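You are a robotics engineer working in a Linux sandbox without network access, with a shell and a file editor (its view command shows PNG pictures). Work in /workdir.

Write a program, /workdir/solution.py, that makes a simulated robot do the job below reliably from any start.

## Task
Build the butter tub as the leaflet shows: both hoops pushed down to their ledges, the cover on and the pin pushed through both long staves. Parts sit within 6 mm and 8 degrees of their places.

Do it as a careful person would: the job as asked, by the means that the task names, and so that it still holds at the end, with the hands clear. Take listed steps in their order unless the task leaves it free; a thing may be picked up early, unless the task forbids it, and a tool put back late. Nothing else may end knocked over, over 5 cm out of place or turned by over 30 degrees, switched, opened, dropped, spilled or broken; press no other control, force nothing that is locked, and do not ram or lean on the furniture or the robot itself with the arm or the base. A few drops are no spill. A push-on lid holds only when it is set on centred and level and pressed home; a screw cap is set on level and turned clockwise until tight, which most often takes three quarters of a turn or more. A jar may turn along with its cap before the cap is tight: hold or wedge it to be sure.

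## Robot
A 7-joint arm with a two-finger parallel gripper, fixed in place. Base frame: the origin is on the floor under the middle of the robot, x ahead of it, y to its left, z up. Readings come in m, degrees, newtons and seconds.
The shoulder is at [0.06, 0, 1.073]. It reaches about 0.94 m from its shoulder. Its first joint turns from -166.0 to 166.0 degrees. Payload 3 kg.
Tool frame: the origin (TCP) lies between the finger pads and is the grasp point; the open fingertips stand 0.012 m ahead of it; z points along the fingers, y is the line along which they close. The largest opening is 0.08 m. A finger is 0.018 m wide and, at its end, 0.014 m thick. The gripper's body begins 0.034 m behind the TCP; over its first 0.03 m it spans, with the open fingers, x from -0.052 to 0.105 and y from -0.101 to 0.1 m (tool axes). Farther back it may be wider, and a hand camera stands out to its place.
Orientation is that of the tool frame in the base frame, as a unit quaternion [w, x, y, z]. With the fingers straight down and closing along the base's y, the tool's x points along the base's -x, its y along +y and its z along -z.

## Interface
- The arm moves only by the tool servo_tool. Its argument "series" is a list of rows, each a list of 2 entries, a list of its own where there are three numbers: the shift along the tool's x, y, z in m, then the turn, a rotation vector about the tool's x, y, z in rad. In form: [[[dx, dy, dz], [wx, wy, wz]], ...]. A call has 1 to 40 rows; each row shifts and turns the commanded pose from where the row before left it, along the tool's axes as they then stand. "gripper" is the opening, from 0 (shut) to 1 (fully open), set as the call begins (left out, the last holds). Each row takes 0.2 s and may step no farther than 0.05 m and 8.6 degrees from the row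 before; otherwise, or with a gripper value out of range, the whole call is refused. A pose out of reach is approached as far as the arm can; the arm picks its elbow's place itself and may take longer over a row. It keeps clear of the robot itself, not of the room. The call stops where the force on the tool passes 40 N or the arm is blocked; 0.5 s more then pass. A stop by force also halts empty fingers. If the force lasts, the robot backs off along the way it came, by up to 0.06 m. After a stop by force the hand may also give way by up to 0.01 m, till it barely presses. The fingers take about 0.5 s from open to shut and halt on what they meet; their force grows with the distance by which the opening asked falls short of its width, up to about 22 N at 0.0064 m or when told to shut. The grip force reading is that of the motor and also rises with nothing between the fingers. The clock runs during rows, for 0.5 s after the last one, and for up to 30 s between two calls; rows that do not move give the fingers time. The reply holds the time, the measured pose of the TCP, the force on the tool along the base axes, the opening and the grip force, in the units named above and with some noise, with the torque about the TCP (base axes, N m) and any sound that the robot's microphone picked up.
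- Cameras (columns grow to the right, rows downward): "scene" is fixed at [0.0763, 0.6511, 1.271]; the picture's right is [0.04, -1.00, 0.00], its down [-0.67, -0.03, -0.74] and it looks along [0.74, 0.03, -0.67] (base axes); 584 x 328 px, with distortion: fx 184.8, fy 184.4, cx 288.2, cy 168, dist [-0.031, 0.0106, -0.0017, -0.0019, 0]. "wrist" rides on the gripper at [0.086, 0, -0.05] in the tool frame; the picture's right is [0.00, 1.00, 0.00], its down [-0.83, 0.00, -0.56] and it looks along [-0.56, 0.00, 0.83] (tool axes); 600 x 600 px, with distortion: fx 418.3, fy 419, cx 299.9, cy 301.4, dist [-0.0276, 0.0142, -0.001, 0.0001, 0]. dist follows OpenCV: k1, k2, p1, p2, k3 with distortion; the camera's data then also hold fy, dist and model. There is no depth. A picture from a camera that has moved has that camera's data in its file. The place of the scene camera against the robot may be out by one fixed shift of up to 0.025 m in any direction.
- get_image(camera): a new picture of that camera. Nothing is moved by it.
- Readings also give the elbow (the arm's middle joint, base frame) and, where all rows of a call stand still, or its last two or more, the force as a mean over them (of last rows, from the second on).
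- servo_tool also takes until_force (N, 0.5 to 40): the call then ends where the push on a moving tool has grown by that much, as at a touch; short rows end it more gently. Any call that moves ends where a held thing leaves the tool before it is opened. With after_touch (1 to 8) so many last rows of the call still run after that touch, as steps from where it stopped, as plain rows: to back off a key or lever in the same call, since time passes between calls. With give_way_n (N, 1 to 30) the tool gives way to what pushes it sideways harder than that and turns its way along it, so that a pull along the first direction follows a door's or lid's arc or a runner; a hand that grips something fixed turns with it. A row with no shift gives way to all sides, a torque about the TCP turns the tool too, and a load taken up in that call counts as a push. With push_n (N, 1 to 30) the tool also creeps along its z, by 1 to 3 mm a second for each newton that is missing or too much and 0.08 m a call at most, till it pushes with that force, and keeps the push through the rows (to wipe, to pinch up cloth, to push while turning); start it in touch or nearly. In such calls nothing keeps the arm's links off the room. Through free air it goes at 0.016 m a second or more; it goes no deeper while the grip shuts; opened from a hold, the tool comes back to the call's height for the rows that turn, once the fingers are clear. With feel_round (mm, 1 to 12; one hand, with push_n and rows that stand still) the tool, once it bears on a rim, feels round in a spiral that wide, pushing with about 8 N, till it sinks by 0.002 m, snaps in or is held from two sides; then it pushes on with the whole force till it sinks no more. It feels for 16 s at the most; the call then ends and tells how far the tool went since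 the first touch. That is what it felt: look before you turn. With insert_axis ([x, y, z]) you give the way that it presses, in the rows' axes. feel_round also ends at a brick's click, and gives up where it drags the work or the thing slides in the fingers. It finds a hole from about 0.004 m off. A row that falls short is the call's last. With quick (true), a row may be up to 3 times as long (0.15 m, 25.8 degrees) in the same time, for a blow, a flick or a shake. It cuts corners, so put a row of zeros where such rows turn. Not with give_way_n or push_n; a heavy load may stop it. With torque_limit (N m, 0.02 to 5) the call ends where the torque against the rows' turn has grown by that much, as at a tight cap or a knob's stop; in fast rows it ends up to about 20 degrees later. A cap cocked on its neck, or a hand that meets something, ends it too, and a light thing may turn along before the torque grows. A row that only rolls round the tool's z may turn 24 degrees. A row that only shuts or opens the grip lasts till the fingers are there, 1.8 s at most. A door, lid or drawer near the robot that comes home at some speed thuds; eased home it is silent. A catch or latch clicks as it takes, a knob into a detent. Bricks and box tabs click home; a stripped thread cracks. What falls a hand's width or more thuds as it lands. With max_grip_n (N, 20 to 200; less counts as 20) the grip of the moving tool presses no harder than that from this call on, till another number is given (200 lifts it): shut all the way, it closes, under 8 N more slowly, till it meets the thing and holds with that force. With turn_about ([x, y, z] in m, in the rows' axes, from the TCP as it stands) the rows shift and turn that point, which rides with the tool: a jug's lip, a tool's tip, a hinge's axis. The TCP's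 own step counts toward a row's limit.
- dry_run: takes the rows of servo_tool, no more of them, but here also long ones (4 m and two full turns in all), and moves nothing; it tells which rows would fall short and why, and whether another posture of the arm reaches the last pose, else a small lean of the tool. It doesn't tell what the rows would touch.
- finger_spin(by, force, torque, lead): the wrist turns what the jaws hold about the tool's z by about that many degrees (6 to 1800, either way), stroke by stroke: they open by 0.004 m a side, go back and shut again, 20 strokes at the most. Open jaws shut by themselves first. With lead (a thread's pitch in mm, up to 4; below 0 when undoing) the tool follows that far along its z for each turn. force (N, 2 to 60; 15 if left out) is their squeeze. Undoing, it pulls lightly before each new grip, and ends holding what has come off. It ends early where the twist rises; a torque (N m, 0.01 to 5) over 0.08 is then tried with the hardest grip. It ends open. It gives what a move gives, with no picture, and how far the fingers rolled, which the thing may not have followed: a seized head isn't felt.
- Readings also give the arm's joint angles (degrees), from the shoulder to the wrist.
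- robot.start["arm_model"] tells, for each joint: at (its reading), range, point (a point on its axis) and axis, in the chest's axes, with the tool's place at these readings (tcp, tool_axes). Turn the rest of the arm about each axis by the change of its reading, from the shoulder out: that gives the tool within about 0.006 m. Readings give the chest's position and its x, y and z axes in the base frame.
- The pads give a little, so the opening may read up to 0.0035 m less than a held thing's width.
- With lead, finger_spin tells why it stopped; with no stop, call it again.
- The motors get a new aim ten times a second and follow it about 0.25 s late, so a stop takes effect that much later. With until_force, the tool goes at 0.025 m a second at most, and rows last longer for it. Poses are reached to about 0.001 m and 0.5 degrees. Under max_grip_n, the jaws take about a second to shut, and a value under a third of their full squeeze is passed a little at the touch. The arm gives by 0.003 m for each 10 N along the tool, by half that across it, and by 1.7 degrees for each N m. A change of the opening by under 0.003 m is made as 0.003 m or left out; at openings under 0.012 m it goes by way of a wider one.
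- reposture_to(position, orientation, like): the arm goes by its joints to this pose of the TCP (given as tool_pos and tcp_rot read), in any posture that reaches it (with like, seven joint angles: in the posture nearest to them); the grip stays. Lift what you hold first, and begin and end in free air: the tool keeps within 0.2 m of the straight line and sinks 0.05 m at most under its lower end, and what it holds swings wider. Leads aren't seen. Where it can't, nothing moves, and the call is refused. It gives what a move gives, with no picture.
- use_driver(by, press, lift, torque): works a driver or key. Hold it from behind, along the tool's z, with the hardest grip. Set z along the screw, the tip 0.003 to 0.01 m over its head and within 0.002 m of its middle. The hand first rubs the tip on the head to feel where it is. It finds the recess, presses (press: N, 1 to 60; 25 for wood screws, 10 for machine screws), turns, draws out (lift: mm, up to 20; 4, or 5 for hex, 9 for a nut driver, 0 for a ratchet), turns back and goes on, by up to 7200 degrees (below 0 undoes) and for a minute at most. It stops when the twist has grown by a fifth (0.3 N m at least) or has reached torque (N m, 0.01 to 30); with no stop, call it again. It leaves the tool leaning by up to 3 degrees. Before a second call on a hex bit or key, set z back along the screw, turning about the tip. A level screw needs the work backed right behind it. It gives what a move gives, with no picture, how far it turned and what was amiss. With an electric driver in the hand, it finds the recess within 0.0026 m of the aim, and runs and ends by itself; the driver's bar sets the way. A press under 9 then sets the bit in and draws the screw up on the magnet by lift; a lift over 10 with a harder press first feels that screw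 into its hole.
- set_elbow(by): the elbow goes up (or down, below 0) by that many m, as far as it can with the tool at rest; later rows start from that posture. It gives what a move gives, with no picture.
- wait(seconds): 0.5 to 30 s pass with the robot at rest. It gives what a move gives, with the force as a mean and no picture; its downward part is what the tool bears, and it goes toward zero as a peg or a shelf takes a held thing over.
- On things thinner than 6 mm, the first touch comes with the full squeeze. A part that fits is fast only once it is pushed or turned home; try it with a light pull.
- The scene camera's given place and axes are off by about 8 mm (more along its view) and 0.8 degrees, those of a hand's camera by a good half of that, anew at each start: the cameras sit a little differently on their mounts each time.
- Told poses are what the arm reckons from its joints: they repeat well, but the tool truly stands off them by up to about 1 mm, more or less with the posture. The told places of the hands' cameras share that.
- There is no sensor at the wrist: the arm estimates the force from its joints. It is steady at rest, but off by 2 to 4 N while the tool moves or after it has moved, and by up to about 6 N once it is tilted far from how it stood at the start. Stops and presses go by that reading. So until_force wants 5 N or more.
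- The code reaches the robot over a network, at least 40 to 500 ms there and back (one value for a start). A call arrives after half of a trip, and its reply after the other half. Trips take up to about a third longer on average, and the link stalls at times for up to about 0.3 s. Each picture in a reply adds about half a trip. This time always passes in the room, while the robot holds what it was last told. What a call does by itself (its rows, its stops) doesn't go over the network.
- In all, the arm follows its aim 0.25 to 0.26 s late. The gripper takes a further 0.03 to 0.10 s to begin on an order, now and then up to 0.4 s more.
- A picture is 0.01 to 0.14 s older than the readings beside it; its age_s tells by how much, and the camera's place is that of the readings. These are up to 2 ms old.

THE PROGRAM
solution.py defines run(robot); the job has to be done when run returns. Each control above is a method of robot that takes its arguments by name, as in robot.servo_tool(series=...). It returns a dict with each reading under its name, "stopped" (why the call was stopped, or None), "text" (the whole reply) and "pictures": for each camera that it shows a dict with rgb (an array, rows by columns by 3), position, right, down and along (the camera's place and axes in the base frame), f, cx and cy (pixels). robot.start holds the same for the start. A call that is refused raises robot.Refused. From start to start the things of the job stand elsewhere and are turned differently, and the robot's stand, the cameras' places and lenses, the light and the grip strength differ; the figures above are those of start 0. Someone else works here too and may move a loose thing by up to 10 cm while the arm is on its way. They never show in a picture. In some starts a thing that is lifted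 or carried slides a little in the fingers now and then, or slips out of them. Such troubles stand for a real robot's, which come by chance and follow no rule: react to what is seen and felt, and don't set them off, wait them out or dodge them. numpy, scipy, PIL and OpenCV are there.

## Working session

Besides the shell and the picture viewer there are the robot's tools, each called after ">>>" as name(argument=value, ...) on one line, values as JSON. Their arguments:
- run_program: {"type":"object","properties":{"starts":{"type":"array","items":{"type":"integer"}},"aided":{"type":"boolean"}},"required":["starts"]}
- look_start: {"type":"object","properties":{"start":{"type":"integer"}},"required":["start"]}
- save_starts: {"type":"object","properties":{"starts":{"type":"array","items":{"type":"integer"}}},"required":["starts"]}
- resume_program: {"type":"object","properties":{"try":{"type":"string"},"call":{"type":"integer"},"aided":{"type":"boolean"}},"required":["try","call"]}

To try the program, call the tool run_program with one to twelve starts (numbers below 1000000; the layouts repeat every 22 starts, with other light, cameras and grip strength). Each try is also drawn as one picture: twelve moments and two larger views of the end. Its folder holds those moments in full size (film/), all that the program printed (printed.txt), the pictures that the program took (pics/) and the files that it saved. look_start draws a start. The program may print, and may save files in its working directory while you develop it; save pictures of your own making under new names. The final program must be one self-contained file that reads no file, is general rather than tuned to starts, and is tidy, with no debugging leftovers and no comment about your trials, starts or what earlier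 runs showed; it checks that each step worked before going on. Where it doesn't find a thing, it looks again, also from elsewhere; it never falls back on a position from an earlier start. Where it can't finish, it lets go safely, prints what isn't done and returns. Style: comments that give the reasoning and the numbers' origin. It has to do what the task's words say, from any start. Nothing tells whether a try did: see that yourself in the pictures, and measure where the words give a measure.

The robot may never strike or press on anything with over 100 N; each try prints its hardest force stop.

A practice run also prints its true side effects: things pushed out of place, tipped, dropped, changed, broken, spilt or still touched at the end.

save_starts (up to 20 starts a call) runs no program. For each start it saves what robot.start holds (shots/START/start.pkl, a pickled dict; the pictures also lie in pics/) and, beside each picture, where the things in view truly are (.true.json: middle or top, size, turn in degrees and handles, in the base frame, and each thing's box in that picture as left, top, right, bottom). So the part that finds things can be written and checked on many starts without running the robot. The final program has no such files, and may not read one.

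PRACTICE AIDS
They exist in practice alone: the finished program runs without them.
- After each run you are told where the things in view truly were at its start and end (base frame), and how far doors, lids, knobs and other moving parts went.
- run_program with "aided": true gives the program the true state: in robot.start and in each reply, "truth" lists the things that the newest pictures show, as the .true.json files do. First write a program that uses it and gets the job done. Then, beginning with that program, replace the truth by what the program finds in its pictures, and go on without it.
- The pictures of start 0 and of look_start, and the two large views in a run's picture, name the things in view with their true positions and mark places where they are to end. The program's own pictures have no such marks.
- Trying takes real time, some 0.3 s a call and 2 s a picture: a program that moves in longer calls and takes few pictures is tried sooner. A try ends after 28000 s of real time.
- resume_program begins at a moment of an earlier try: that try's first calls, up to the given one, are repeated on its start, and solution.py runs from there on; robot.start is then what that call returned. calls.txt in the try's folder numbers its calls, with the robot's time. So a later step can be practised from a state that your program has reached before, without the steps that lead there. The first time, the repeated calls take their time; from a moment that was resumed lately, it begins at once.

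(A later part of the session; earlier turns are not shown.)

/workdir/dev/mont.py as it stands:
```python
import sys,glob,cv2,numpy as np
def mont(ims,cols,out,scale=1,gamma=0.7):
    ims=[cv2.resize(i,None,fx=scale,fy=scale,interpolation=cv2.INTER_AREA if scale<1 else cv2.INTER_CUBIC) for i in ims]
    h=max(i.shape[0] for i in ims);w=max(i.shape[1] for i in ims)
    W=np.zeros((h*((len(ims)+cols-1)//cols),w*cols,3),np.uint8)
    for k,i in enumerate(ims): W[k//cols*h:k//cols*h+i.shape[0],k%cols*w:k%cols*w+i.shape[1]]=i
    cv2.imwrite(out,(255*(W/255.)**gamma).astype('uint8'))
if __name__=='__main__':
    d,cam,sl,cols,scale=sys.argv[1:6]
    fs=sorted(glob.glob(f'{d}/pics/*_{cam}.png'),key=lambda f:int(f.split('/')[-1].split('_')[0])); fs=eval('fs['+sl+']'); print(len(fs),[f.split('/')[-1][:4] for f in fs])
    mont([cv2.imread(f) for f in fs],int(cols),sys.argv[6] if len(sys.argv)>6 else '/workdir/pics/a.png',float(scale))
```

View /workdir/runs/038_start15/film.png

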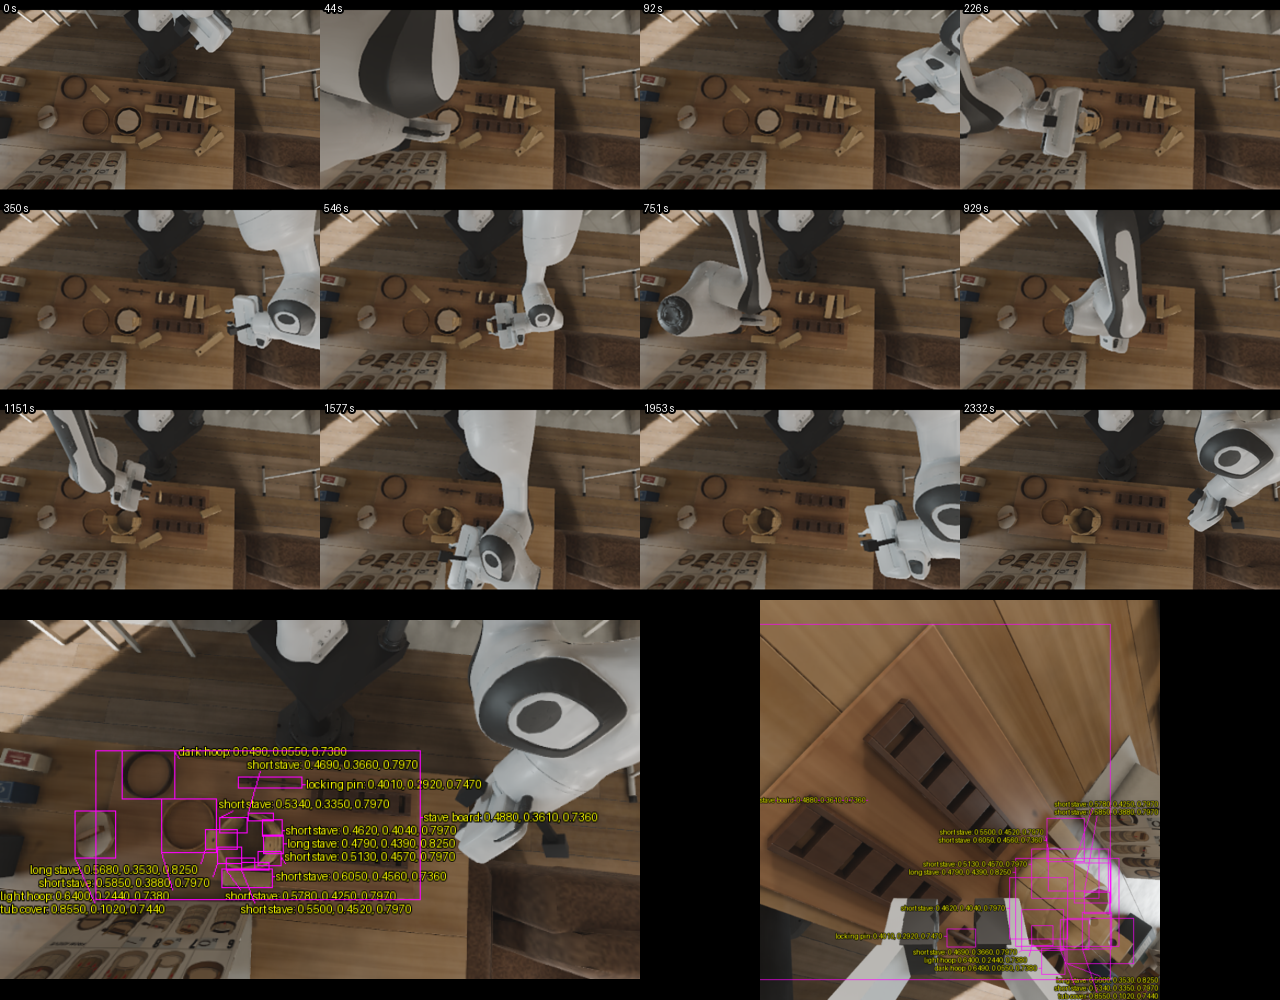

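```bash
cd /workdir/dev; ls; wc -l src/*.py; cat build.py; cat lib.py
```

```text
D1.npy
ba.py
build.py
cal.py
devkit.py
e1.py
ed.py
ex
explib.py
gfit.py
kin.py
lib.py
log.sh
m1.py
m2.py
m3.py
m4.py
m5.py
meas.py
mont.py
o1.txt
o2.txt
ref.py
reg.py
src
st.py
stave.pkl
t.py
t2.py
t3.py
t4.py
t5.py
t6.py
tub.pkl
v.py
   186 src/10_geometry.py
   219 src/20_parts.py
   145 src/30_arm.py
   327 src/40_vision.py
   476 src/50_finding.py
   193 src/60_motion.py
   428 src/70_scene.py
   322 src/80_grasps.py
   251 src/82_places.py
   163 src/84_plans.py
   302 src/86_hand.py
   154 src/90_job.py
  3166 total
import glob,sys
src=''.join(open(f).read().rstrip()+'\n\n\n' for f in sorted(glob.glob('/workdir/dev/src/*.py')))
if len(sys.argv)>1:
    ex=open(sys.argv[1]).read()
    if len(sys.argv)>2: ex=ex.replace('RUN',sys.argv[2]).replace('CALL',sys.argv[3])
    src+=open('/workdir/dev/devkit.py').read()+'\n\n'+ex
compile(src,'solution','exec')
open('/workdir/solution.py','w').write(src.rstrip()+'\n')
import glob,json,os,sys,time,pickle
os.environ.setdefault('OMP_NUM_THREADS','1'); os.environ.setdefault('OPENBLAS_NUM_THREADS','1')
for _f in sorted(glob.glob('/workdir/dev/src/*.py')):
    exec(compile(open(_f).read(),_f,'exec'))
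from mont import mont
np.set_printoptions(precision=4,suppress=True,linewidth=170)
SCANS=['007_start0','007_start7']+['008_start%d'%s for s in (111,112,113,114,115,119,120,121,123,128)]
def load(run,mount=None,opening=0.08,only=None):
    mount=mount or Calibration(); out=[]; qs={}
    if os.path.exists(f'/workdir/runs/{run}/q.txt'):
        m=picmap(run); qs={m[c]:(np.array(q)*DEG,g) for c,q,g in map(json.loads,open(f'/workdir/runs/{run}/q.txt')) if c in m}
    for f in sorted(glob.glob(f'/workdir/runs/{run}/pics/*_wrist.png'),key=lambda f:int(f.split('/')[-1].split('_')[0])):
        name=int(f.split('/')[-1].split('_')[0])
        if only is not None and name not in only: continue
        p=json.load(open(f[:-4]+'.json')); p['rgb']=cv2.imread(f)[...,::-1].copy()
        if name in qs: q,g=qs[name]
        else:
            q=postures(pose(Rotation.from_matrix(np.column_stack([p[k] for k in ("right","down","along")])).as_matrix(),p['position'])@inv(CAMERA)); q=q[0] if len(q) else np.zeros(7); g=opening
        v=View(p,mount,q,opening and g); v.name=name; out.append(v)
    return out
def views(run,cal,a,b):
    m=picmap(run); return load(run,cal,only=[m[c] for c in m if a<=c<=b])
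def truth(run): return json.load(open(f'/workdir/runs/{run}/truth.json'))
COLS=[(0,255,255),(255,255,0),(255,0,255),(0,255,0),(0,0,255),(255,128,0),(0,128,255),(255,255,255),(128,255,128),(255,128,128)]
def draw(view,parts,scale=1,centre=None,half=None,lines=(),cover=True,labels=False):
    if centre is None: o=np.zeros(2); size=view.size
    else: o=view.pixels(np.asarray(centre,float))-half; size=np.array([2*half,2*half])
    M=np.array([[scale,0,-o[0]*scale],[0,scale,-o[1]*scale]],float)
    im=cv2.warpAffine(view.rgb[...,::-1].copy(),M,tuple(int(x) for x in size*scale),flags=cv2.INTER_CUBIC)
    def seg(a,b,c):
        a,b=[np.clip((view.pixels(x)-o)*scale*16,-1e6,1e6).astype(int) for x in (a,b)]
        for p,q in zip(a,b): cv2.line(im,tuple(p.tolist()),tuple(q.tolist()),c,1,cv2.LINE_AA,4)
    for k,p in enumerate(parts):
        i=seen(p,view,boxes_of([q for q in parts if q is not p and q.shape not in (BOARD,BOTTOM)]) if cover else NO_BOXES); s=p.shape
        d=s.along[i]*s.length[i,None]*0.3
        seg(apply(p.T,s.points[i]-d),apply(p.T,s.points[i]+d),COLS[k%10])
        if labels:
            u=(view.pixels(p.middle)-o)*scale
            if np.abs(u).max()<1e4: cv2.putText(im,str(k),(int(u[0]),int(u[1])),0,0.5,COLS[k%10],2)
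    if len(lines): seg(lines[:,0],lines[:,1],(0,0,255))
    return im
def scan(r):
    off,tubT,bT,k=pickle.load(open(f'/workdir/runs/{r}/cal.pkl','rb')); m=Calibration(); m.mount=off
    return load(r,m)[k:],Part(BOTTOM,tubT),Part(BOARD,bT)
def tcentre(p): return apply(p.T,(0.007,0,p.shape.height/2))
def compare(staves,T,verbose=True):
    T=[x for x in T if x['name'].endswith('stave')]; used=set(); out=[]
    for k,p in enumerate(staves):
        d=[norm(tcentre(p)-x['centre']) for x in T]; j=int(np.argmin(d)); x=T[j]
        tilt=np.degrees(np.arccos(p.T[2,2])); yaw=heading(p.T[:3,0])/DEG
        ok=d[j]<0.004 and x['name']==p.shape.name and abs(tilt-x['tilt'])<2.5
        if ok: used.add(j)
        out.append(f"{k}:{'ok' if ok else 'BAD'} {p.shape.name[0]} s{p.score:.2f} l{getattr(p,'lead',0):.2f} d{d[j]*1e3:.1f} t{tilt:.0f}/{x['tilt']}"+(f" g{p.gain:.0f} b{p.face[0]:.2f} c{p.face[1][0]:.0f},{p.face[1][1]/p.face[1][0]:.2f},{p.face[1][2]/p.face[1][0]:.2f}" if hasattr(p,'face') else ''))
    if verbose: print('  ',' | '.join(out if verbose==2 else [o for o,p in zip(out,staves) if 'BAD' in o or p.score<0.62]))
    miss=[x for j,x in enumerate(T) if j not in used]
    print('   missed',[(x['name'][0],x['centre'],x['tilt']) for x in miss])
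SH={s.name:s for s in (SHORT,LONG,LIGHT_HOOP,DARK_HOOP,COVER,PIN,BOTTOM,BOARD)}
def ref(r): return [Part(SH[n],T) for n,T in pickle.load(open(f'/workdir/runs/{r}/ref.pkl','rb'))]
def residuals(items,key):
    """items: (part, view, cover). key(point mm, along)->group; prints the shift of each group in the part's frame"""
    G={}
    for p,v,cov in items:
        f=matches(p,v,cov,3)
        if not f: continue
        i,P,n,off,cl,_=f; g=pull(v,P,n)@p.T[:3,:3]
        for k,gg,o,c in zip(i,g,off,cl):
            kk=key(p.shape.points[k]*1e3,p.shape.along[k])
            if kk is not None: G.setdefault(kk,[]).append(np.r_[gg,o,c])
    for k in sorted(G):
        A=np.array(G[k]); st,H=robust_step(A[:,:3]*1e-3,A[:,3],A[:,4],np.ones(3)*1,0.7)
        print(k,len(A),'clear %.2f'%A[:,4].mean(),st.round(2),'res %.2f'%np.median(np.abs(A[:,:3]*1e-3@st-A[:,3])[A[:,4]>0.5]) if (A[:,4]>0.5).any() else '')
def planim(b,lines=(),boxes=NO_BOXES,title='',k=430):
    im=np.full((int(.85*k),int(1.4*k),3),255,np.uint8); Bi=inv(b.T)
    px=lambda P:(np.c_[(P[:,0]+.7)*k,(0.55-P[:,1])*k]).astype(np.int32)
    col=lambda z:tuple(int(c) for c in cv2.applyColorMap(np.uint8([[np.clip(z/0.27*255+15,0,255)]]),cv2.COLORMAP_JET)[0,0])
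    for tips in sorted(corners(boxes),key=lambda t:t[:,2].max()):
        X=apply(Bi,tips); cv2.polylines(im,[cv2.convexHull(px(X))],True,col(X[:,2].max()),1)
    for l in lines:
        X=apply(Bi,l); u=px(X); cv2.line(im,tuple(u[0].tolist()),tuple(u[1].tolist()),col(X[:,2].mean()),1,cv2.LINE_AA)
    u=px(apply(Bi,SHOULDER[None]))[0]; cv2.circle(im,tuple(u.tolist()),int(.79*k),(200,200,200))
    cv2.putText(im,title,(5,15),0,0.5,(0,0,0)); cv2.rectangle(im,(0,0),(im.shape[1]-1,im.shape[0]-1),(0,0,0)); return im
exec(compile(open('/workdir/dev/devkit.py').read(),'devkit','exec'))
def cp(run,n):
    return restore(f'/workdir/runs/{run}/cp_{n}.pkl',None)
def picmap(run):
    calls=[int(l.split()[0]) for l in open(f'/workdir/runs/{run}/calls.txt') if 'get_image' in l]
    names=sorted(int(f.split('/')[-1].split('_')[0]) for f in glob.glob(f'/workdir/runs/{run}/pics/*_wrist.png'))
    names=[n for n in names if n>0]
    return dict(zip(calls[::-1],names[::-1]))
def pic(run,n,mount,opening=0.008):
    return load(run,mount,opening,only=[picmap(run)[n]])[0]
```

```bash
cd /workdir/dev; cat src/10_geometry.py src/20_parts.py src/30_arm.py
```

```text
from contextlib import contextmanager
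from dataclasses import dataclass
from functools import cached_property, lru_cache, partial
from itertools import product

import cv2
import numpy as np
from scipy.spatial.transform import Rotation

# ------------------------------------------------------------------ geometry
# Lengths are in m and angles in rad unless a name says otherwise. A pose is a
# 4 x 4 matrix. A box is a 5 x 3 array: its three axes, its middle, its half sizes.

MM = 0.001
DEG = np.pi / 180
UP = np.array([0.0, 0.0, 1.0])
norm = np.linalg.norm


def unit(v):
    v = np.asarray(v, float)
    return v / (norm(v, axis=-1, keepdims=True) + 1e-12)


def dot(a, b):
    return np.einsum("...i,...i->...", a, b)


def rot(axis, angle):
    """Rotation matrices about x, y or z (axis 0, 1, 2)."""
    angle = np.asarray(angle, float)
    i, j = (axis + 1) % 3, (axis + 2) % 3
    R = np.zeros(angle.shape + (3, 3))
    R[..., axis, axis] = 1
    R[..., i, i] = R[..., j, j] = np.cos(angle)
    R[..., j, i] = np.sin(angle)
    R[..., i, j] = -R[..., j, i]
    return R


def from_rotvec(w):
    return Rotation.from_rotvec(w).as_matrix()


def to_rotvec(R):
    return Rotation.from_matrix(R).as_rotvec()


def axes(z, x):
    """The right-handed frame with this z, and its x as near to the given x as can be."""
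    z = unit(z)
    y = unit(np.cross(z, x))
    return np.stack([np.cross(y, z), y, z + 0 * y], -1)


def pose(R=np.eye(3), p=(0, 0, 0)):
    R, p = np.asarray(R, float), np.asarray(p, float)
    T = np.zeros(np.broadcast_shapes(R.shape[:-2], p.shape[:-1]) + (4, 4))
    T[..., :3, :3], T[..., :3, 3], T[..., 3, 3] = R, p, 1
    return T


def inv(T):
    Rt = np.swapaxes(T[..., :3, :3], -1, -2)
    return pose(Rt, -(Rt @ T[..., :3, 3:])[..., 0])


def apply(T, points):
    return np.asarray(points, float) @ np.swapaxes(T[..., :3, :3], -1, -2) + (
        T[:3, 3] if T.ndim == 2 else T[..., None, :3, 3])


def shifted(T, by):
    return pose(T[..., :3, :3], T[..., :3, 3] + by)


def heading(v):
    return np.arctan2(v[..., 1], v[..., 0])


def level_dir(angle):
    return rot(2, angle)[..., 0]


def angle_between(a, b):
    return np.arccos(np.clip(dot(unit(a), unit(b)), -1, 1))


def apart(A, B):
    """Distance and angle between two poses."""
    return norm(A[:3, 3] - B[:3, 3]), norm(to_rotvec(A[:3, :3].T @ B[:3, :3]))


def close_to(A, B, distance, angle):
    return bool(np.all(np.less(apart(A, B), (distance, angle))))


def between(A, B, step, turn):
    """Poses on the straight way from A to B (A left out), at most step and turn apart."""
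    w = to_rotvec(A[:3, :3].T @ B[:3, :3])
    way = B[:3, 3] - A[:3, 3]
    n = int(max(1, np.ceil(norm(way) / step), np.ceil(norm(w) / turn)))
    f = np.arange(1, n + 1)[:, None] / n
    return pose(A[:3, :3] @ from_rotvec(f * w), A[:3, 3] + f * way)


def box(x, y, z):
    """A box from its spans along x, y and z in mm."""
    lo, hi = np.sort(np.array([x, y, z], float).T, 0) * MM
    return np.vstack([np.eye(3), (lo + hi) / 2, (hi - lo) / 2])


def placed(T, boxes):
    """Boxes (n) carried by one pose or by many: the result is (..., n, 5, 3)."""
    out = boxes @ np.swapaxes(T[..., None, :3, :3], -1, -2)
    out[..., 3, :] += T[..., None, :3, 3]
    out[..., 4, :] = boxes[..., 4, :]
    return out


def grown(boxes, by):
    out = boxes.copy()
    out[..., 4, :] += by
    return out


SIGNS = np.array([[x, y, z] for x in (-1, 1) for y in (-1, 1) for z in (-1, 1)], float)
NO_BOXES = np.zeros((0, 5, 3))


def corners(boxes):
    return boxes[..., 3:4, :] + (SIGNS * boxes[..., 4:5, :]) @ boxes[..., :3, :]


def point_gaps(points, boxes):
    """Distance of each point (n) from each box (m), 0 inside: (n, m)."""
    local = points @ boxes[:, :3].reshape(-1, 3).T - dot(boxes[:, :3], boxes[:, 3:4]).ravel()
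    out = np.maximum(np.abs(local) - boxes[:, 4].ravel(), 0).reshape(len(points), len(boxes), 3)
    return np.sqrt(dot(out, out))


def pair_gaps(a, b):
    """Gap between boxes a[i] and b[i] by the 15 separating axes; below 0 where they overlap."""
    R = a[:, :3] @ np.swapaxes(b[:, :3], 1, 2)
    A = np.abs(R)
    t = dot(a[:, :3], (b[:, 3] - a[:, 3])[:, None])
    ha, hb = a[:, 4], b[:, 4]
    best = np.maximum((np.abs(t) - ha - dot(A, hb[:, None])).max(1),
                      (np.abs((t[:, None] @ R)[:, 0]) - hb - (ha[:, None] @ A)[:, 0]).max(1))
    i, j = [1, 2, 0], [2, 0, 1]
    reach = np.abs(t[:, j, None] * R[:, i] - t[:, i, None] * R[:, j])
    width = (ha[:, i, None] * A[:, j] + ha[:, j, None] * A[:, i]
             + hb[:, None, i] * A[:, :, j] + hb[:, None, j] * A[:, :, i])
    length = np.sqrt(np.maximum(1 - R * R, 0))
    crossed = np.where(length > 0.05, (reach - width) / np.maximum(length, 0.05), -np.inf)
    return np.maximum(best, crossed.max((1, 2)))


def gaps(moving, fixed, far=0.03):
    """For each moving box, the gap to the nearest fixed box, cut off at far."""
    flat = moving.reshape(-1, 5, 3)
    out = np.full(len(flat), float(far))
    for s in range(0, len(flat), 4000):
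        a = flat[s:s + 4000]
        reach = norm(a[:, 4], axis=1) + far
        lo, hi = (a[:, 3] - reach[:, None]).min(0), (a[:, 3] + reach[:, None]).max(0)
        span = (np.abs(fixed[:, :3]) * fixed[:, 4, :, None]).sum(1)
        b = fixed[((fixed[:, 3] + span > lo) & (fixed[:, 3] - span < hi)).all(1)]
        i, j = np.nonzero(point_gaps(a[:, 3], b) < reach[:, None])
        if len(i):
            np.minimum.at(out, s + i, pair_gaps(a[i], b[j]))
    return out.reshape(moving.shape[:-2])


def hidden(eye, points, boxes):
    """Which points have one of the boxes between them and the eye."""
    if not len(boxes) or not len(points):
        return np.zeros(len(points), bool)
    start = dot(boxes[:, :3], eye - boxes[:, 3:4])
    way = ((points - eye) @ boxes[:, :3].reshape(-1, 3).T).reshape(len(points), -1, 3)
    way = 1 / np.where(np.abs(way) < 1e-9, 1e-9, way)
    mid, half = -start * way, boxes[:, 4] * np.abs(way)
    enter, leave = (mid - half).max(2), (mid + half).min(2)
    return ((enter < leave) & (enter < 1) & (leave > 0)).any(1)


# ------------------------------------------------------------------ the kit
# Sizes in mm, measured by fitting these same outlines to close pictures of the parts.


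def loft(rings, caps=True):
    """Edges (start, end and both face normals) of a solid stacked from counter-clockwise rings along z."""
    S = np.asarray(rings, float) * MM
    nxt = np.roll(S, -1, 1)
    side = unit(np.cross(unit(nxt[1:] - S[:-1]), unit(S[1:] - nxt[:-1])))
    cap = np.tile(UP, (1, S.shape[1], 1))
    faces = np.concatenate([-cap if caps else side[:1], side, cap])
    groups = ((S, S[:-1]), (nxt, S[1:]), (faces[:-1], side), (faces[1:], np.roll(side, 1, 1)))
    return np.stack([np.concatenate([g.reshape(-1, 3) for g in group]) for group in groups], 1)


def outline(ring, z, inward=False):
    """The top edge of an upright wall; inward where the wall faces the ring's middle."""
    A = np.c_[ring, np.full(len(ring), z)] * MM
    B = np.roll(A, -1, 0)
    wall = np.cross(unit(B - A), UP)
    return np.stack([A, B, np.tile(UP, (len(A), 1)), -wall if inward else wall], 1)


def circle(radius, n=48, phase=0.0):
    return radius * level_dir(phase + np.arange(n) * 2 * np.pi / n)[:, :2]


def rectangle(x, y):
    return np.array([(x[0], y[0]), (x[1], y[0]), (x[1], y[1]), (x[0], y[1])], float)


def at_height(ring, z):
    return np.c_[ring, np.full(len(ring), z)]


def carried(T, edges):
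    return np.concatenate([apply(T, edges[:, :2]), edges[:, 2:] @ T[:3, :3].T], 1)


def ring_boxes(inner, outer, z, n=20):
    half = (inner + outer) / 2 * np.tan(np.pi / n)
    return placed(pose(rot(2, np.arange(n) * 2 * np.pi / n)),
                  np.array([box((inner, outer), (-half, half), z)]))[:, 0]


def disc_boxes(apothem, z, n=10):
    """A regular polygon as the union of the strips between its opposite sides."""
    half = apothem * np.tan(np.pi / n)
    return placed(pose(rot(2, np.arange(n // 2) * 2 * np.pi / n)),
                  np.array([box((-apothem, apothem), (-half, half), z)]))[:, 0]


class Shape:
    """A part's edges as sample points, the boxes round it, and boxes within it that hide its far edges."""

    def __init__(self, name, edges, boxes, core=NO_BOXES, step=0.006):
        self.name, self.boxes, self.core = name, np.array(boxes), np.array(core)
        self.edges = edges = np.concatenate(edges)
        length = norm(edges[:, 1] - edges[:, 0], axis=1)
        bend = angle_between(edges[:, 2], edges[:, 3])
        keep = (length > 1.5 * MM) & (bend > 2 * DEG)
        edges, length, bend = edges[keep], length[keep], bend[keep]
        count = np.maximum(1, np.round(length / step)).astype(int)
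        e = np.repeat(np.arange(len(edges)), count)
        f = np.concatenate([(np.arange(c) + 0.5) / c for c in count])[:, None]
        self.points = edges[e, 0] + f * (edges[e, 1] - edges[e, 0])
        self.along = unit(edges[e, 1] - edges[e, 0])
        self.normals = edges[e, 2:]
        self.length = (length / count)[e]
        # The facets of a round surface show only where they form its outline.
        self.crease = bend[e] > 32 * DEG
        tips = corners(self.boxes).reshape(-1, 3)
        self.middle = (tips.min(0) + tips.max(0)) / 2
        self.size = norm(tips - self.middle, axis=1).max()


def stave_shape(name, height):
    """Origin: foot of the flat inner face. x points out of the tub and z up the stave."""
    def section(z, thick, cut=0.0, inner=0.0):
        # The sides are bevelled by 18 degrees (ten staves); the outer face is an arc.
        corner = thick - 3.1 * (56 + thick) / 70
        half = [17.5 + 0.325 * x - cut for x in (inner, corner)]
        arc = [(thick - (thick - corner) * s * s, half[1] * s, z) for s in np.linspace(-1, 1, 5)]
        return [(inner, half[0], z), (inner, -half[0], z)] + arc

    edges = [loft([section(0, 12.7, 2.7, 2.3), section(5.5, 14), section(52, 14), section(55, 11),
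                   section(95, 11), section(98, 8), *[section(125, 8)] * (height > 125),
                   section(height - 5, 8), section(height, 6)])]
    if name == "long stave":
        for x, sign in ((0, -1), (8, 1)):
            rim = outline(circle(HOLE_RADIUS / MM, 12), 0, inward=True)
            edges.append(carried(pose(axes((sign, 0, 0), UP), (x * MM, 0, HOLE_HEIGHT)), rim))
    steps = ((14, 21, (0, 55)), (11, 20, (55, 98)), (8, 19.2, (98, height)))
    shape = Shape(name, edges, [box((0, t), (-w, w), z) for t, w, z in steps],
                  [box((0.4, t - 3.2), (-17.3, 17.3), (max(z[0] - 3, 5), z[1] - 3)) for t, _, z in steps])
    shape.height = height * MM
    # For rough searches: some points on the sharp edges, and the straight edges that a line
    # in space may be, each with the number of turns to try about it.
    lengthwise = np.flatnonzero(shape.crease & (np.abs(shape.along[:, 2]) > 0.95))
    crosswise = np.flatnonzero(shape.crease & (np.abs(shape.along[:, 1]) > 0.9)
                               & (np.abs(np.abs(shape.points[:, 1]) - 0.011) < 0.006))
    crosswise = crosswise[np.abs(shape.points[crosswise, 2] - shape.middle[2]) > 0.058]
    shape.sparse = np.r_[lengthwise[::3], crosswise]
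    y = shape.points[shape.sparse, 1]
    side = np.arange(len(y)) < len(lengthwise[::3])
    shape.regions = np.float32([side & (y > 0), side & (y < 0), ~side]).T
    runs = [((0, 17.5, 3), (0, 17.5, height)), ((10.9, 21, 5), (10.9, 21, 52)), ((8, 20.1, 55), (8, 20.1, 95)),
            ((11.5, 21.2, 5), (7.5, 20, 95)), ((11.5, 21.2, 5), (4, 19, height)), ((5.2, 19.2, 98), (5.2, 19.2, height))]
    shape.anchors = [(*(np.array(run) * (MM, side * MM, MM)), 48) for run in runs for side in (-1, 1)]
    shape.anchors += [(*(np.array([(x, -18, z), (x, 18, z)]) * MM), 120)
                      for x, z in ((2, 0), (11, 3), (11, 53), (8, 96), (2, height))]
    return shape


@lru_cache(maxsize=None)
def crown_shape(stave, free_sides):
    """Joints hardly show, so a stave in the tub is known by its top and by its free sides (1 toward y, -1 away)."""
    y, z = stave.edges[:, :2, 1], stave.edges[:, :2, 2]
    at_side = np.abs(y).min(1) > 0.017
    shows = np.where(at_side, np.isin(np.sign(y[:, 0]), free_sides) & (z.min(1) > 0.05) | (z.max(1) > 0.13), z.min(1) > 0.119)
    return Shape(stave.name, [stave.edges[shows]], stave.boxes, stave.core, step=0.005)


def hoop_shape(name, inner):
    """Origin: middle of the lower rim. The wall is 4.5 mm thick and 17 mm high."""
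    outer = inner + 4.5
    rims = np.concatenate([outline(circle(outer), 17), outline(circle(inner), 17, inward=True)])
    lower = carried(pose(rot(0, np.pi), (0, 0, 17 * MM)), rims)
    shape = Shape(name, [rims, lower], ring_boxes(inner, outer, (0, 17)),
                  ring_boxes(inner + 1, outer - 1.5, (1, 16)), step=0.009)
    shape.radius = (inner + outer) / 2 * MM
    return shape


def cover_shape():
    """Origin: middle of the plug's underside. x runs along the handle, from flat to flat."""
    first = np.arccos(53.5 / 63)
    angles = np.linspace(first, np.pi - first, 11)
    rim = 63 * level_dir(np.r_[angles, angles + np.pi])[:, :2]
    handle = rectangle((-39.9, 39.9), (-7.9, 7.9))
    edges = [loft([at_height(rim, 8.4), at_height(rim, 17)]),
             loft([at_height(handle, 17), at_height(handle, 31.6)], caps=False)]
    grip = box((-40, 40), (-8, 8), (17, 32))
    boxes = [grip, box((-53.5, 53.5), (-40, 40), (0, 17)), box((-42, 42), (-54, 54), (0, 17)),
             box((-25, 25), (-62, 62), (8, 17))]
    core = [grown(grip, -MM), box((-52, 52), (-33, 33), (9, 16.5)), box((-33, 33), (-52, 52), (9, 16.5))]
    return Shape("cover", edges, boxes, core, step=0.008)


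def pin_shape():
    """Origin: the tip. z runs to the head."""
    profile = ((3, 0), (5, 5), (5, 145), (9.9, 145.01), (9.9, 171.5))
    return Shape("pin", [loft([at_height(circle(r, 20), z) for r, z in profile])],
                 [box((-5, 5), (-5, 5), (0, 145)), box((-9.5, 9.5), (-9.5, 9.5), (145, 171.5))],
                 [box((-3.3, 3.3), (-3.3, 3.3), (1, 146)), box((-6.8, 6.8), (-6.8, 6.8), (145.5, 171))])


def bottom_shape(rim):
    """Origin: middle of the underside. x points at one of the ten flats of the floor."""
    floor = circle(53.1 / np.cos(np.pi / 10), 10, np.pi / 10)
    edges = [outline(floor, 26), outline(circle(74.5), 28), outline(circle(71.05), 28, inward=True)]
    return Shape("tub bottom", edges if rim else edges[:1],
                 np.concatenate([ring_boxes(71, 74.5, (0, 28)), disc_boxes(54.5, (0, 26))]),
                 np.concatenate([ring_boxes(71.3, 73.3, (0, 27)), disc_boxes(52.3, (0, 25))]), step=0.008)


def board_shape(rim):
    """Origin: on the board's face where the tub belongs. The two racks lie toward -x."""
    edges = [outline(rectangle((-430, 430), (-215, 115)), -1.8)] * rim      # below its eased corner
    boxes = [box((-430, 430), (-215, 115), (-12, 0))]
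    for y in RACK_ROWS:
        edges.append(outline(rectangle((-400, -130), (y - 31, y + 31)), RACK_HEIGHT))
        boxes.append(box((-400, -130), (y - 31, y + 31), (0, RACK_HEIGHT)))
        edges += [outline(rectangle((x - 8, x + 8), (y - 23.5, y + 23.5)), RACK_HEIGHT, inward=True)
                  for x in RACK_SLOTS]
    rests = [box((x - 5, x + 5), (-175, -145), (0, 17.5)) for x in (-50, 30)]       # for the pin
    # Between its slots a rack is solid.
    ends = np.r_[-400, np.add.outer(RACK_SLOTS, (-8, 8)).ravel(), -130].reshape(-1, 2)
    core = [box(x, (y - 31, y + 31), (0, RACK_HEIGHT)) for x in ends for y in RACK_ROWS]
    core += [box((-400, -130), (y + s * 23.5, y + s * 31), (0, RACK_HEIGHT)) for s in (-1, 1) for y in RACK_ROWS]
    # The rests are solid up to their notches.
    core += [box((x - 5, x + 5), (-174, -146), (0, 12)) for x in (-50, 30)]
    return Shape("board", edges, boxes + rests, grown(np.array(boxes[:1] + core), -MM), step=0.012)


RACK_ROWS, RACK_SLOTS, RACK_HEIGHT = (5, -135), (-375, -320, -265, -210, -155), 21.5
BOARD_THICKNESS = 0.010
HOLE_HEIGHT, HOLE_RADIUS = 0.158, 0.0062
SHORT, LONG = stave_shape("short stave", 125), stave_shape("long stave", 180)
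LIGHT_HOOP, DARK_HOOP = hoop_shape("light hoop", 66.6), hoop_shape("dark hoop", 63.6)
BOTTOM, FLOOR = bottom_shape(rim=True), bottom_shape(rim=False)
BOARD, RACKS = board_shape(rim=True), board_shape(rim=False)
COVER, PIN = cover_shape(), pin_shape()


class Part:
    """A shape and the pose at which it was last seen."""

    def __init__(self, shape, T, score=0.0):
        self.shape, self.T, self.score = shape, T, score
        self.gain = self.lead = self.shown = 0.0
        self.failed = []        # grasps that did not hold, as tool poses in the part's frame
        self.slides = []        # the poses to which it was to be slid since it was last carried
        self.shoves = 0         # how often it was moved only to make room
        self.doubts = 0         # how many close looks running did not bear it out

    @property
    def boxes(self):
        return placed(self.T, self.shape.boxes)

    @property
    def middle(self):
        return apply(self.T, self.shape.middle)


def boxes_of(parts):
    return np.concatenate([NO_BOXES] + [part.boxes for part in parts])


# ------------------------------------------------------------------ the arm's kinematics and bulk
# Link vectors with all joints at 0, as they follow from robot.start["arm_model"].

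SHOULDER = np.array([0.06, 0.0, 1.073])
UPPER_ARM = np.array([0.0825, 0.0, 0.316])
FOREARM = np.array([-0.0825, 0.0, 0.384])
WRIST_TO_TCP = np.array([-0.088, 0.0, 0.207])
LIMITS = DEG * np.array([[-164, 164], [-99, 99], [-164, 164], [6, 174],
                         [-164, 164], [-33, 179], [-209, 119]], float)
FULL_OPENING = 0.08

# The hand in the tool frame. The outer spans are the data sheet's; the steps
# between them were measured in pictures of the hand.
HAND = np.array([
    box((-21, 21), (-101, 101), (-64, -34)),     # body, near the fingers
    box((-26, 26), (-104, 102), (-104, -64)),    # body, behind
    box((-32, 32), (-70, 70), (-104, -76)),      # body, round the flange
    box((-52, -20), (-23, 23), (-95, -46)),      # box on its back
    box((72, 106), (-17, 17), (-85, -44)),       # camera
    box((30, 80), (-8, 8), (-108, -66)),         # camera's stalk
    box((-45, 45), (-102, 45), (-158, -100)),    # flange with its grip
])
WRIST_BULK = np.array([box((-132, 48), (-56, 56), (-82, 51))])
FOREARM_BULK = np.array([box((-56, 56), (-60, 130), (-260, 53))])
# The robot's own column, the pole on the back left corner of its stand, and that stand, in the base frame.
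ROBOT_BULK = np.array([box((-160, 150), (-95, 95), (700, 1200)), box((-200, -145), (142, 198), (700, 1800)),
                       box((-160, 160), (-150, 150), (600, 760))])
# The wrist camera in the tool frame: its right, down and along axes and its place.
CAMERA = pose(axes((-0.56, 0, 0.83), (0, 1, 0)), (0.086, 0, -0.05))


def fingers(opening):
    """Each finger as three boxes: it is 14 mm thick at its end and 27 mm at its root."""
    y = opening / 2 / MM
    return np.array([box((-w, w), (s * y, s * (y + thick)), z) for s in (-1, 1)
                     for w, thick, z in ((9, 14, (0, 12)), (9.5, 18, (-12, 0)), (11, 27, (-34, -12)))])


def hand_boxes(opening):
    return np.concatenate([fingers(opening), HAND])


def chain(q):
    """The frames after each joint, and the places of elbow, wrist and TCP."""
    frames = [rot(2, q[..., 0])]
    for joint, axis in enumerate((1, 2, 1, 2, 1, 2), 1):
        frames.append(frames[-1] @ rot(axis, q[..., joint]))
    elbow = SHOULDER + frames[2] @ UPPER_ARM
    wrist = elbow + frames[3] @ FOREARM
    return frames, elbow, wrist, wrist + frames[5] @ WRIST_TO_TCP


def tool_pose(q):
    frames, _, _, tcp = chain(q)
    return pose(frames[6], tcp)


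def joint_axes(q):
    """The direction of each joint's axis, and a point on it."""
    frames, elbow, wrist, tcp = chain(q)
    return np.array([F[:, 2 - k % 2] for k, F in enumerate(frames)]), np.array([SHOULDER] * 3 + [elbow, wrist, wrist, tcp])


def clears_pole(q):
    """The arm itself keeps the middle of its elbow 0.15 m from the pole's axis."""
    return norm((chain(q)[1] - ROBOT_BULK[1, 3])[..., :2], axis=-1) > 0.158


def link_boxes(q):
    frames, _, wrist, _ = chain(q)
    return np.concatenate([placed(pose(frames[5], wrist), WRIST_BULK),
                           placed(pose(frames[4], wrist), FOREARM_BULK)], -3)


def joint_room(q):
    return np.minimum(q - LIMITS[:, 0], LIMITS[:, 1] - q)


def posture_cost(q):
    """Low for an upright elbow, far from the joints' stops and from full stretch (joint 4 at 27 degrees)."""
    return (0.5 * q[..., 2] ** 2 + 0.1 * q[..., 4] ** 2
            + 15 * (np.maximum(0, 0.35 - joint_room(q)) ** 2).sum(-1)
            + 8 * np.maximum(0, 55 * DEG - q[..., 3]) ** 2)


def in_reach(T):
    """A quick test for many poses: the flange, 0.207 m behind the TCP, gets no farther than 0.8 m from the shoulder."""
    return norm(T[..., :3, 3] - WRIST_TO_TCP[2] * T[..., :3, 2] - SHOULDER, axis=-1) < 0.8


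def postures(T, steps=110):
    """All postures that reach a pose, best first. For a given joint 7 the rest has a closed form."""
    q7 = np.linspace(*LIMITS[6], steps)
    R6 = T[:3, :3] @ rot(2, -q7)
    to_wrist = T[:3, 3] - R6 @ WRIST_TO_TCP - SHOULDER
    a, b = norm(UPPER_ARM), norm(FOREARM)
    straight = np.arctan2(UPPER_ARM[0], UPPER_ARM[2]) - np.arctan2(FOREARM[0], FOREARM[2])
    with np.errstate(invalid="ignore"):
        q4 = straight + np.arccos((dot(to_wrist, to_wrist) - a * a - b * b) / (2 * a * b))
        in4 = rot(1, -q4) @ UPPER_ARM + FOREARM
        in6 = (to_wrist[:, None] @ R6)[:, 0]
        q5 = np.arcsin(-in6[:, 1] / in4[:, 0])
    k = np.tile(np.flatnonzero(np.isfinite(q5)), 2)
    q5 = q5[k]
    q5[len(k) // 2:] = -q5[len(k) // 2:] % (2 * np.pi) - np.pi
    q6 = np.arctan2(in4[k, 0] * np.cos(q5), in4[k, 2]) - np.arctan2(in6[k, 0], in6[k, 2])
    q6 = (q6 + np.pi / 2) % (2 * np.pi) - np.pi / 2
    R3 = R6[k] @ rot(1, -q6) @ rot(2, -q5) @ rot(1, -q4[k])
    q = np.concatenate([np.stack([
        np.arctan2(s * R3[:, 1, 2], s * R3[:, 0, 2]), s * np.arccos(np.clip(R3[:, 2, 2], -1, 1)),
        np.arctan2(s * R3[:, 2, 1], -s * R3[:, 2, 0]), q4[k], q5, q6, q7[k]], -1) for s in (1, -1)])
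    q = q[(joint_room(q).min(1) > 6 * DEG) & (q[:, 3] > 36 * DEG) & (np.abs(q[:, 2]) < 75 * DEG)]
    q = q[clears_pole(q)]
    return q[np.argsort(posture_cost(q))]


def few_postures(T):
    """Up to four of the better postures for a pose, which differ well from one another."""
    q = postures(T)
    return q[::min(7, len(q) // 4 + 1)][:4]


def follow(q, poses):
    """The postures along close-set poses by least joint motion, as the servo goes; None if it cannot."""
    out = []
    for T in poses:
        before = q
        for _ in range(10):
            frames, _, _, tcp = chain(q)
            E = T[:3, :3] @ frames[6].T
            error = np.r_[T[:3, 3] - tcp, (E - E.T)[[2, 0, 1], [1, 2, 0]] / 2]
            if norm(error) < 0.002:
                break
            spin, pivots = joint_axes(q)
            J = np.hstack([np.cross(spin, tcp - pivots), spin]).T
            free = J.T * np.clip(joint_room(q) / (14 * DEG), 0, 1)[:, None] ** 4       # a joint near its stop does less
            q = q + free @ np.linalg.solve(J @ free + 2e-5 * np.eye(6), error)
        else:
            return None
        if joint_room(q).min() < 2 * DEG or q[3] < 32 * DEG or np.abs(q - before).max() > 25 * DEG:
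            return None
        out.append(q)
    return np.array(out) if clears_pole(np.array(out)).all() else None
```

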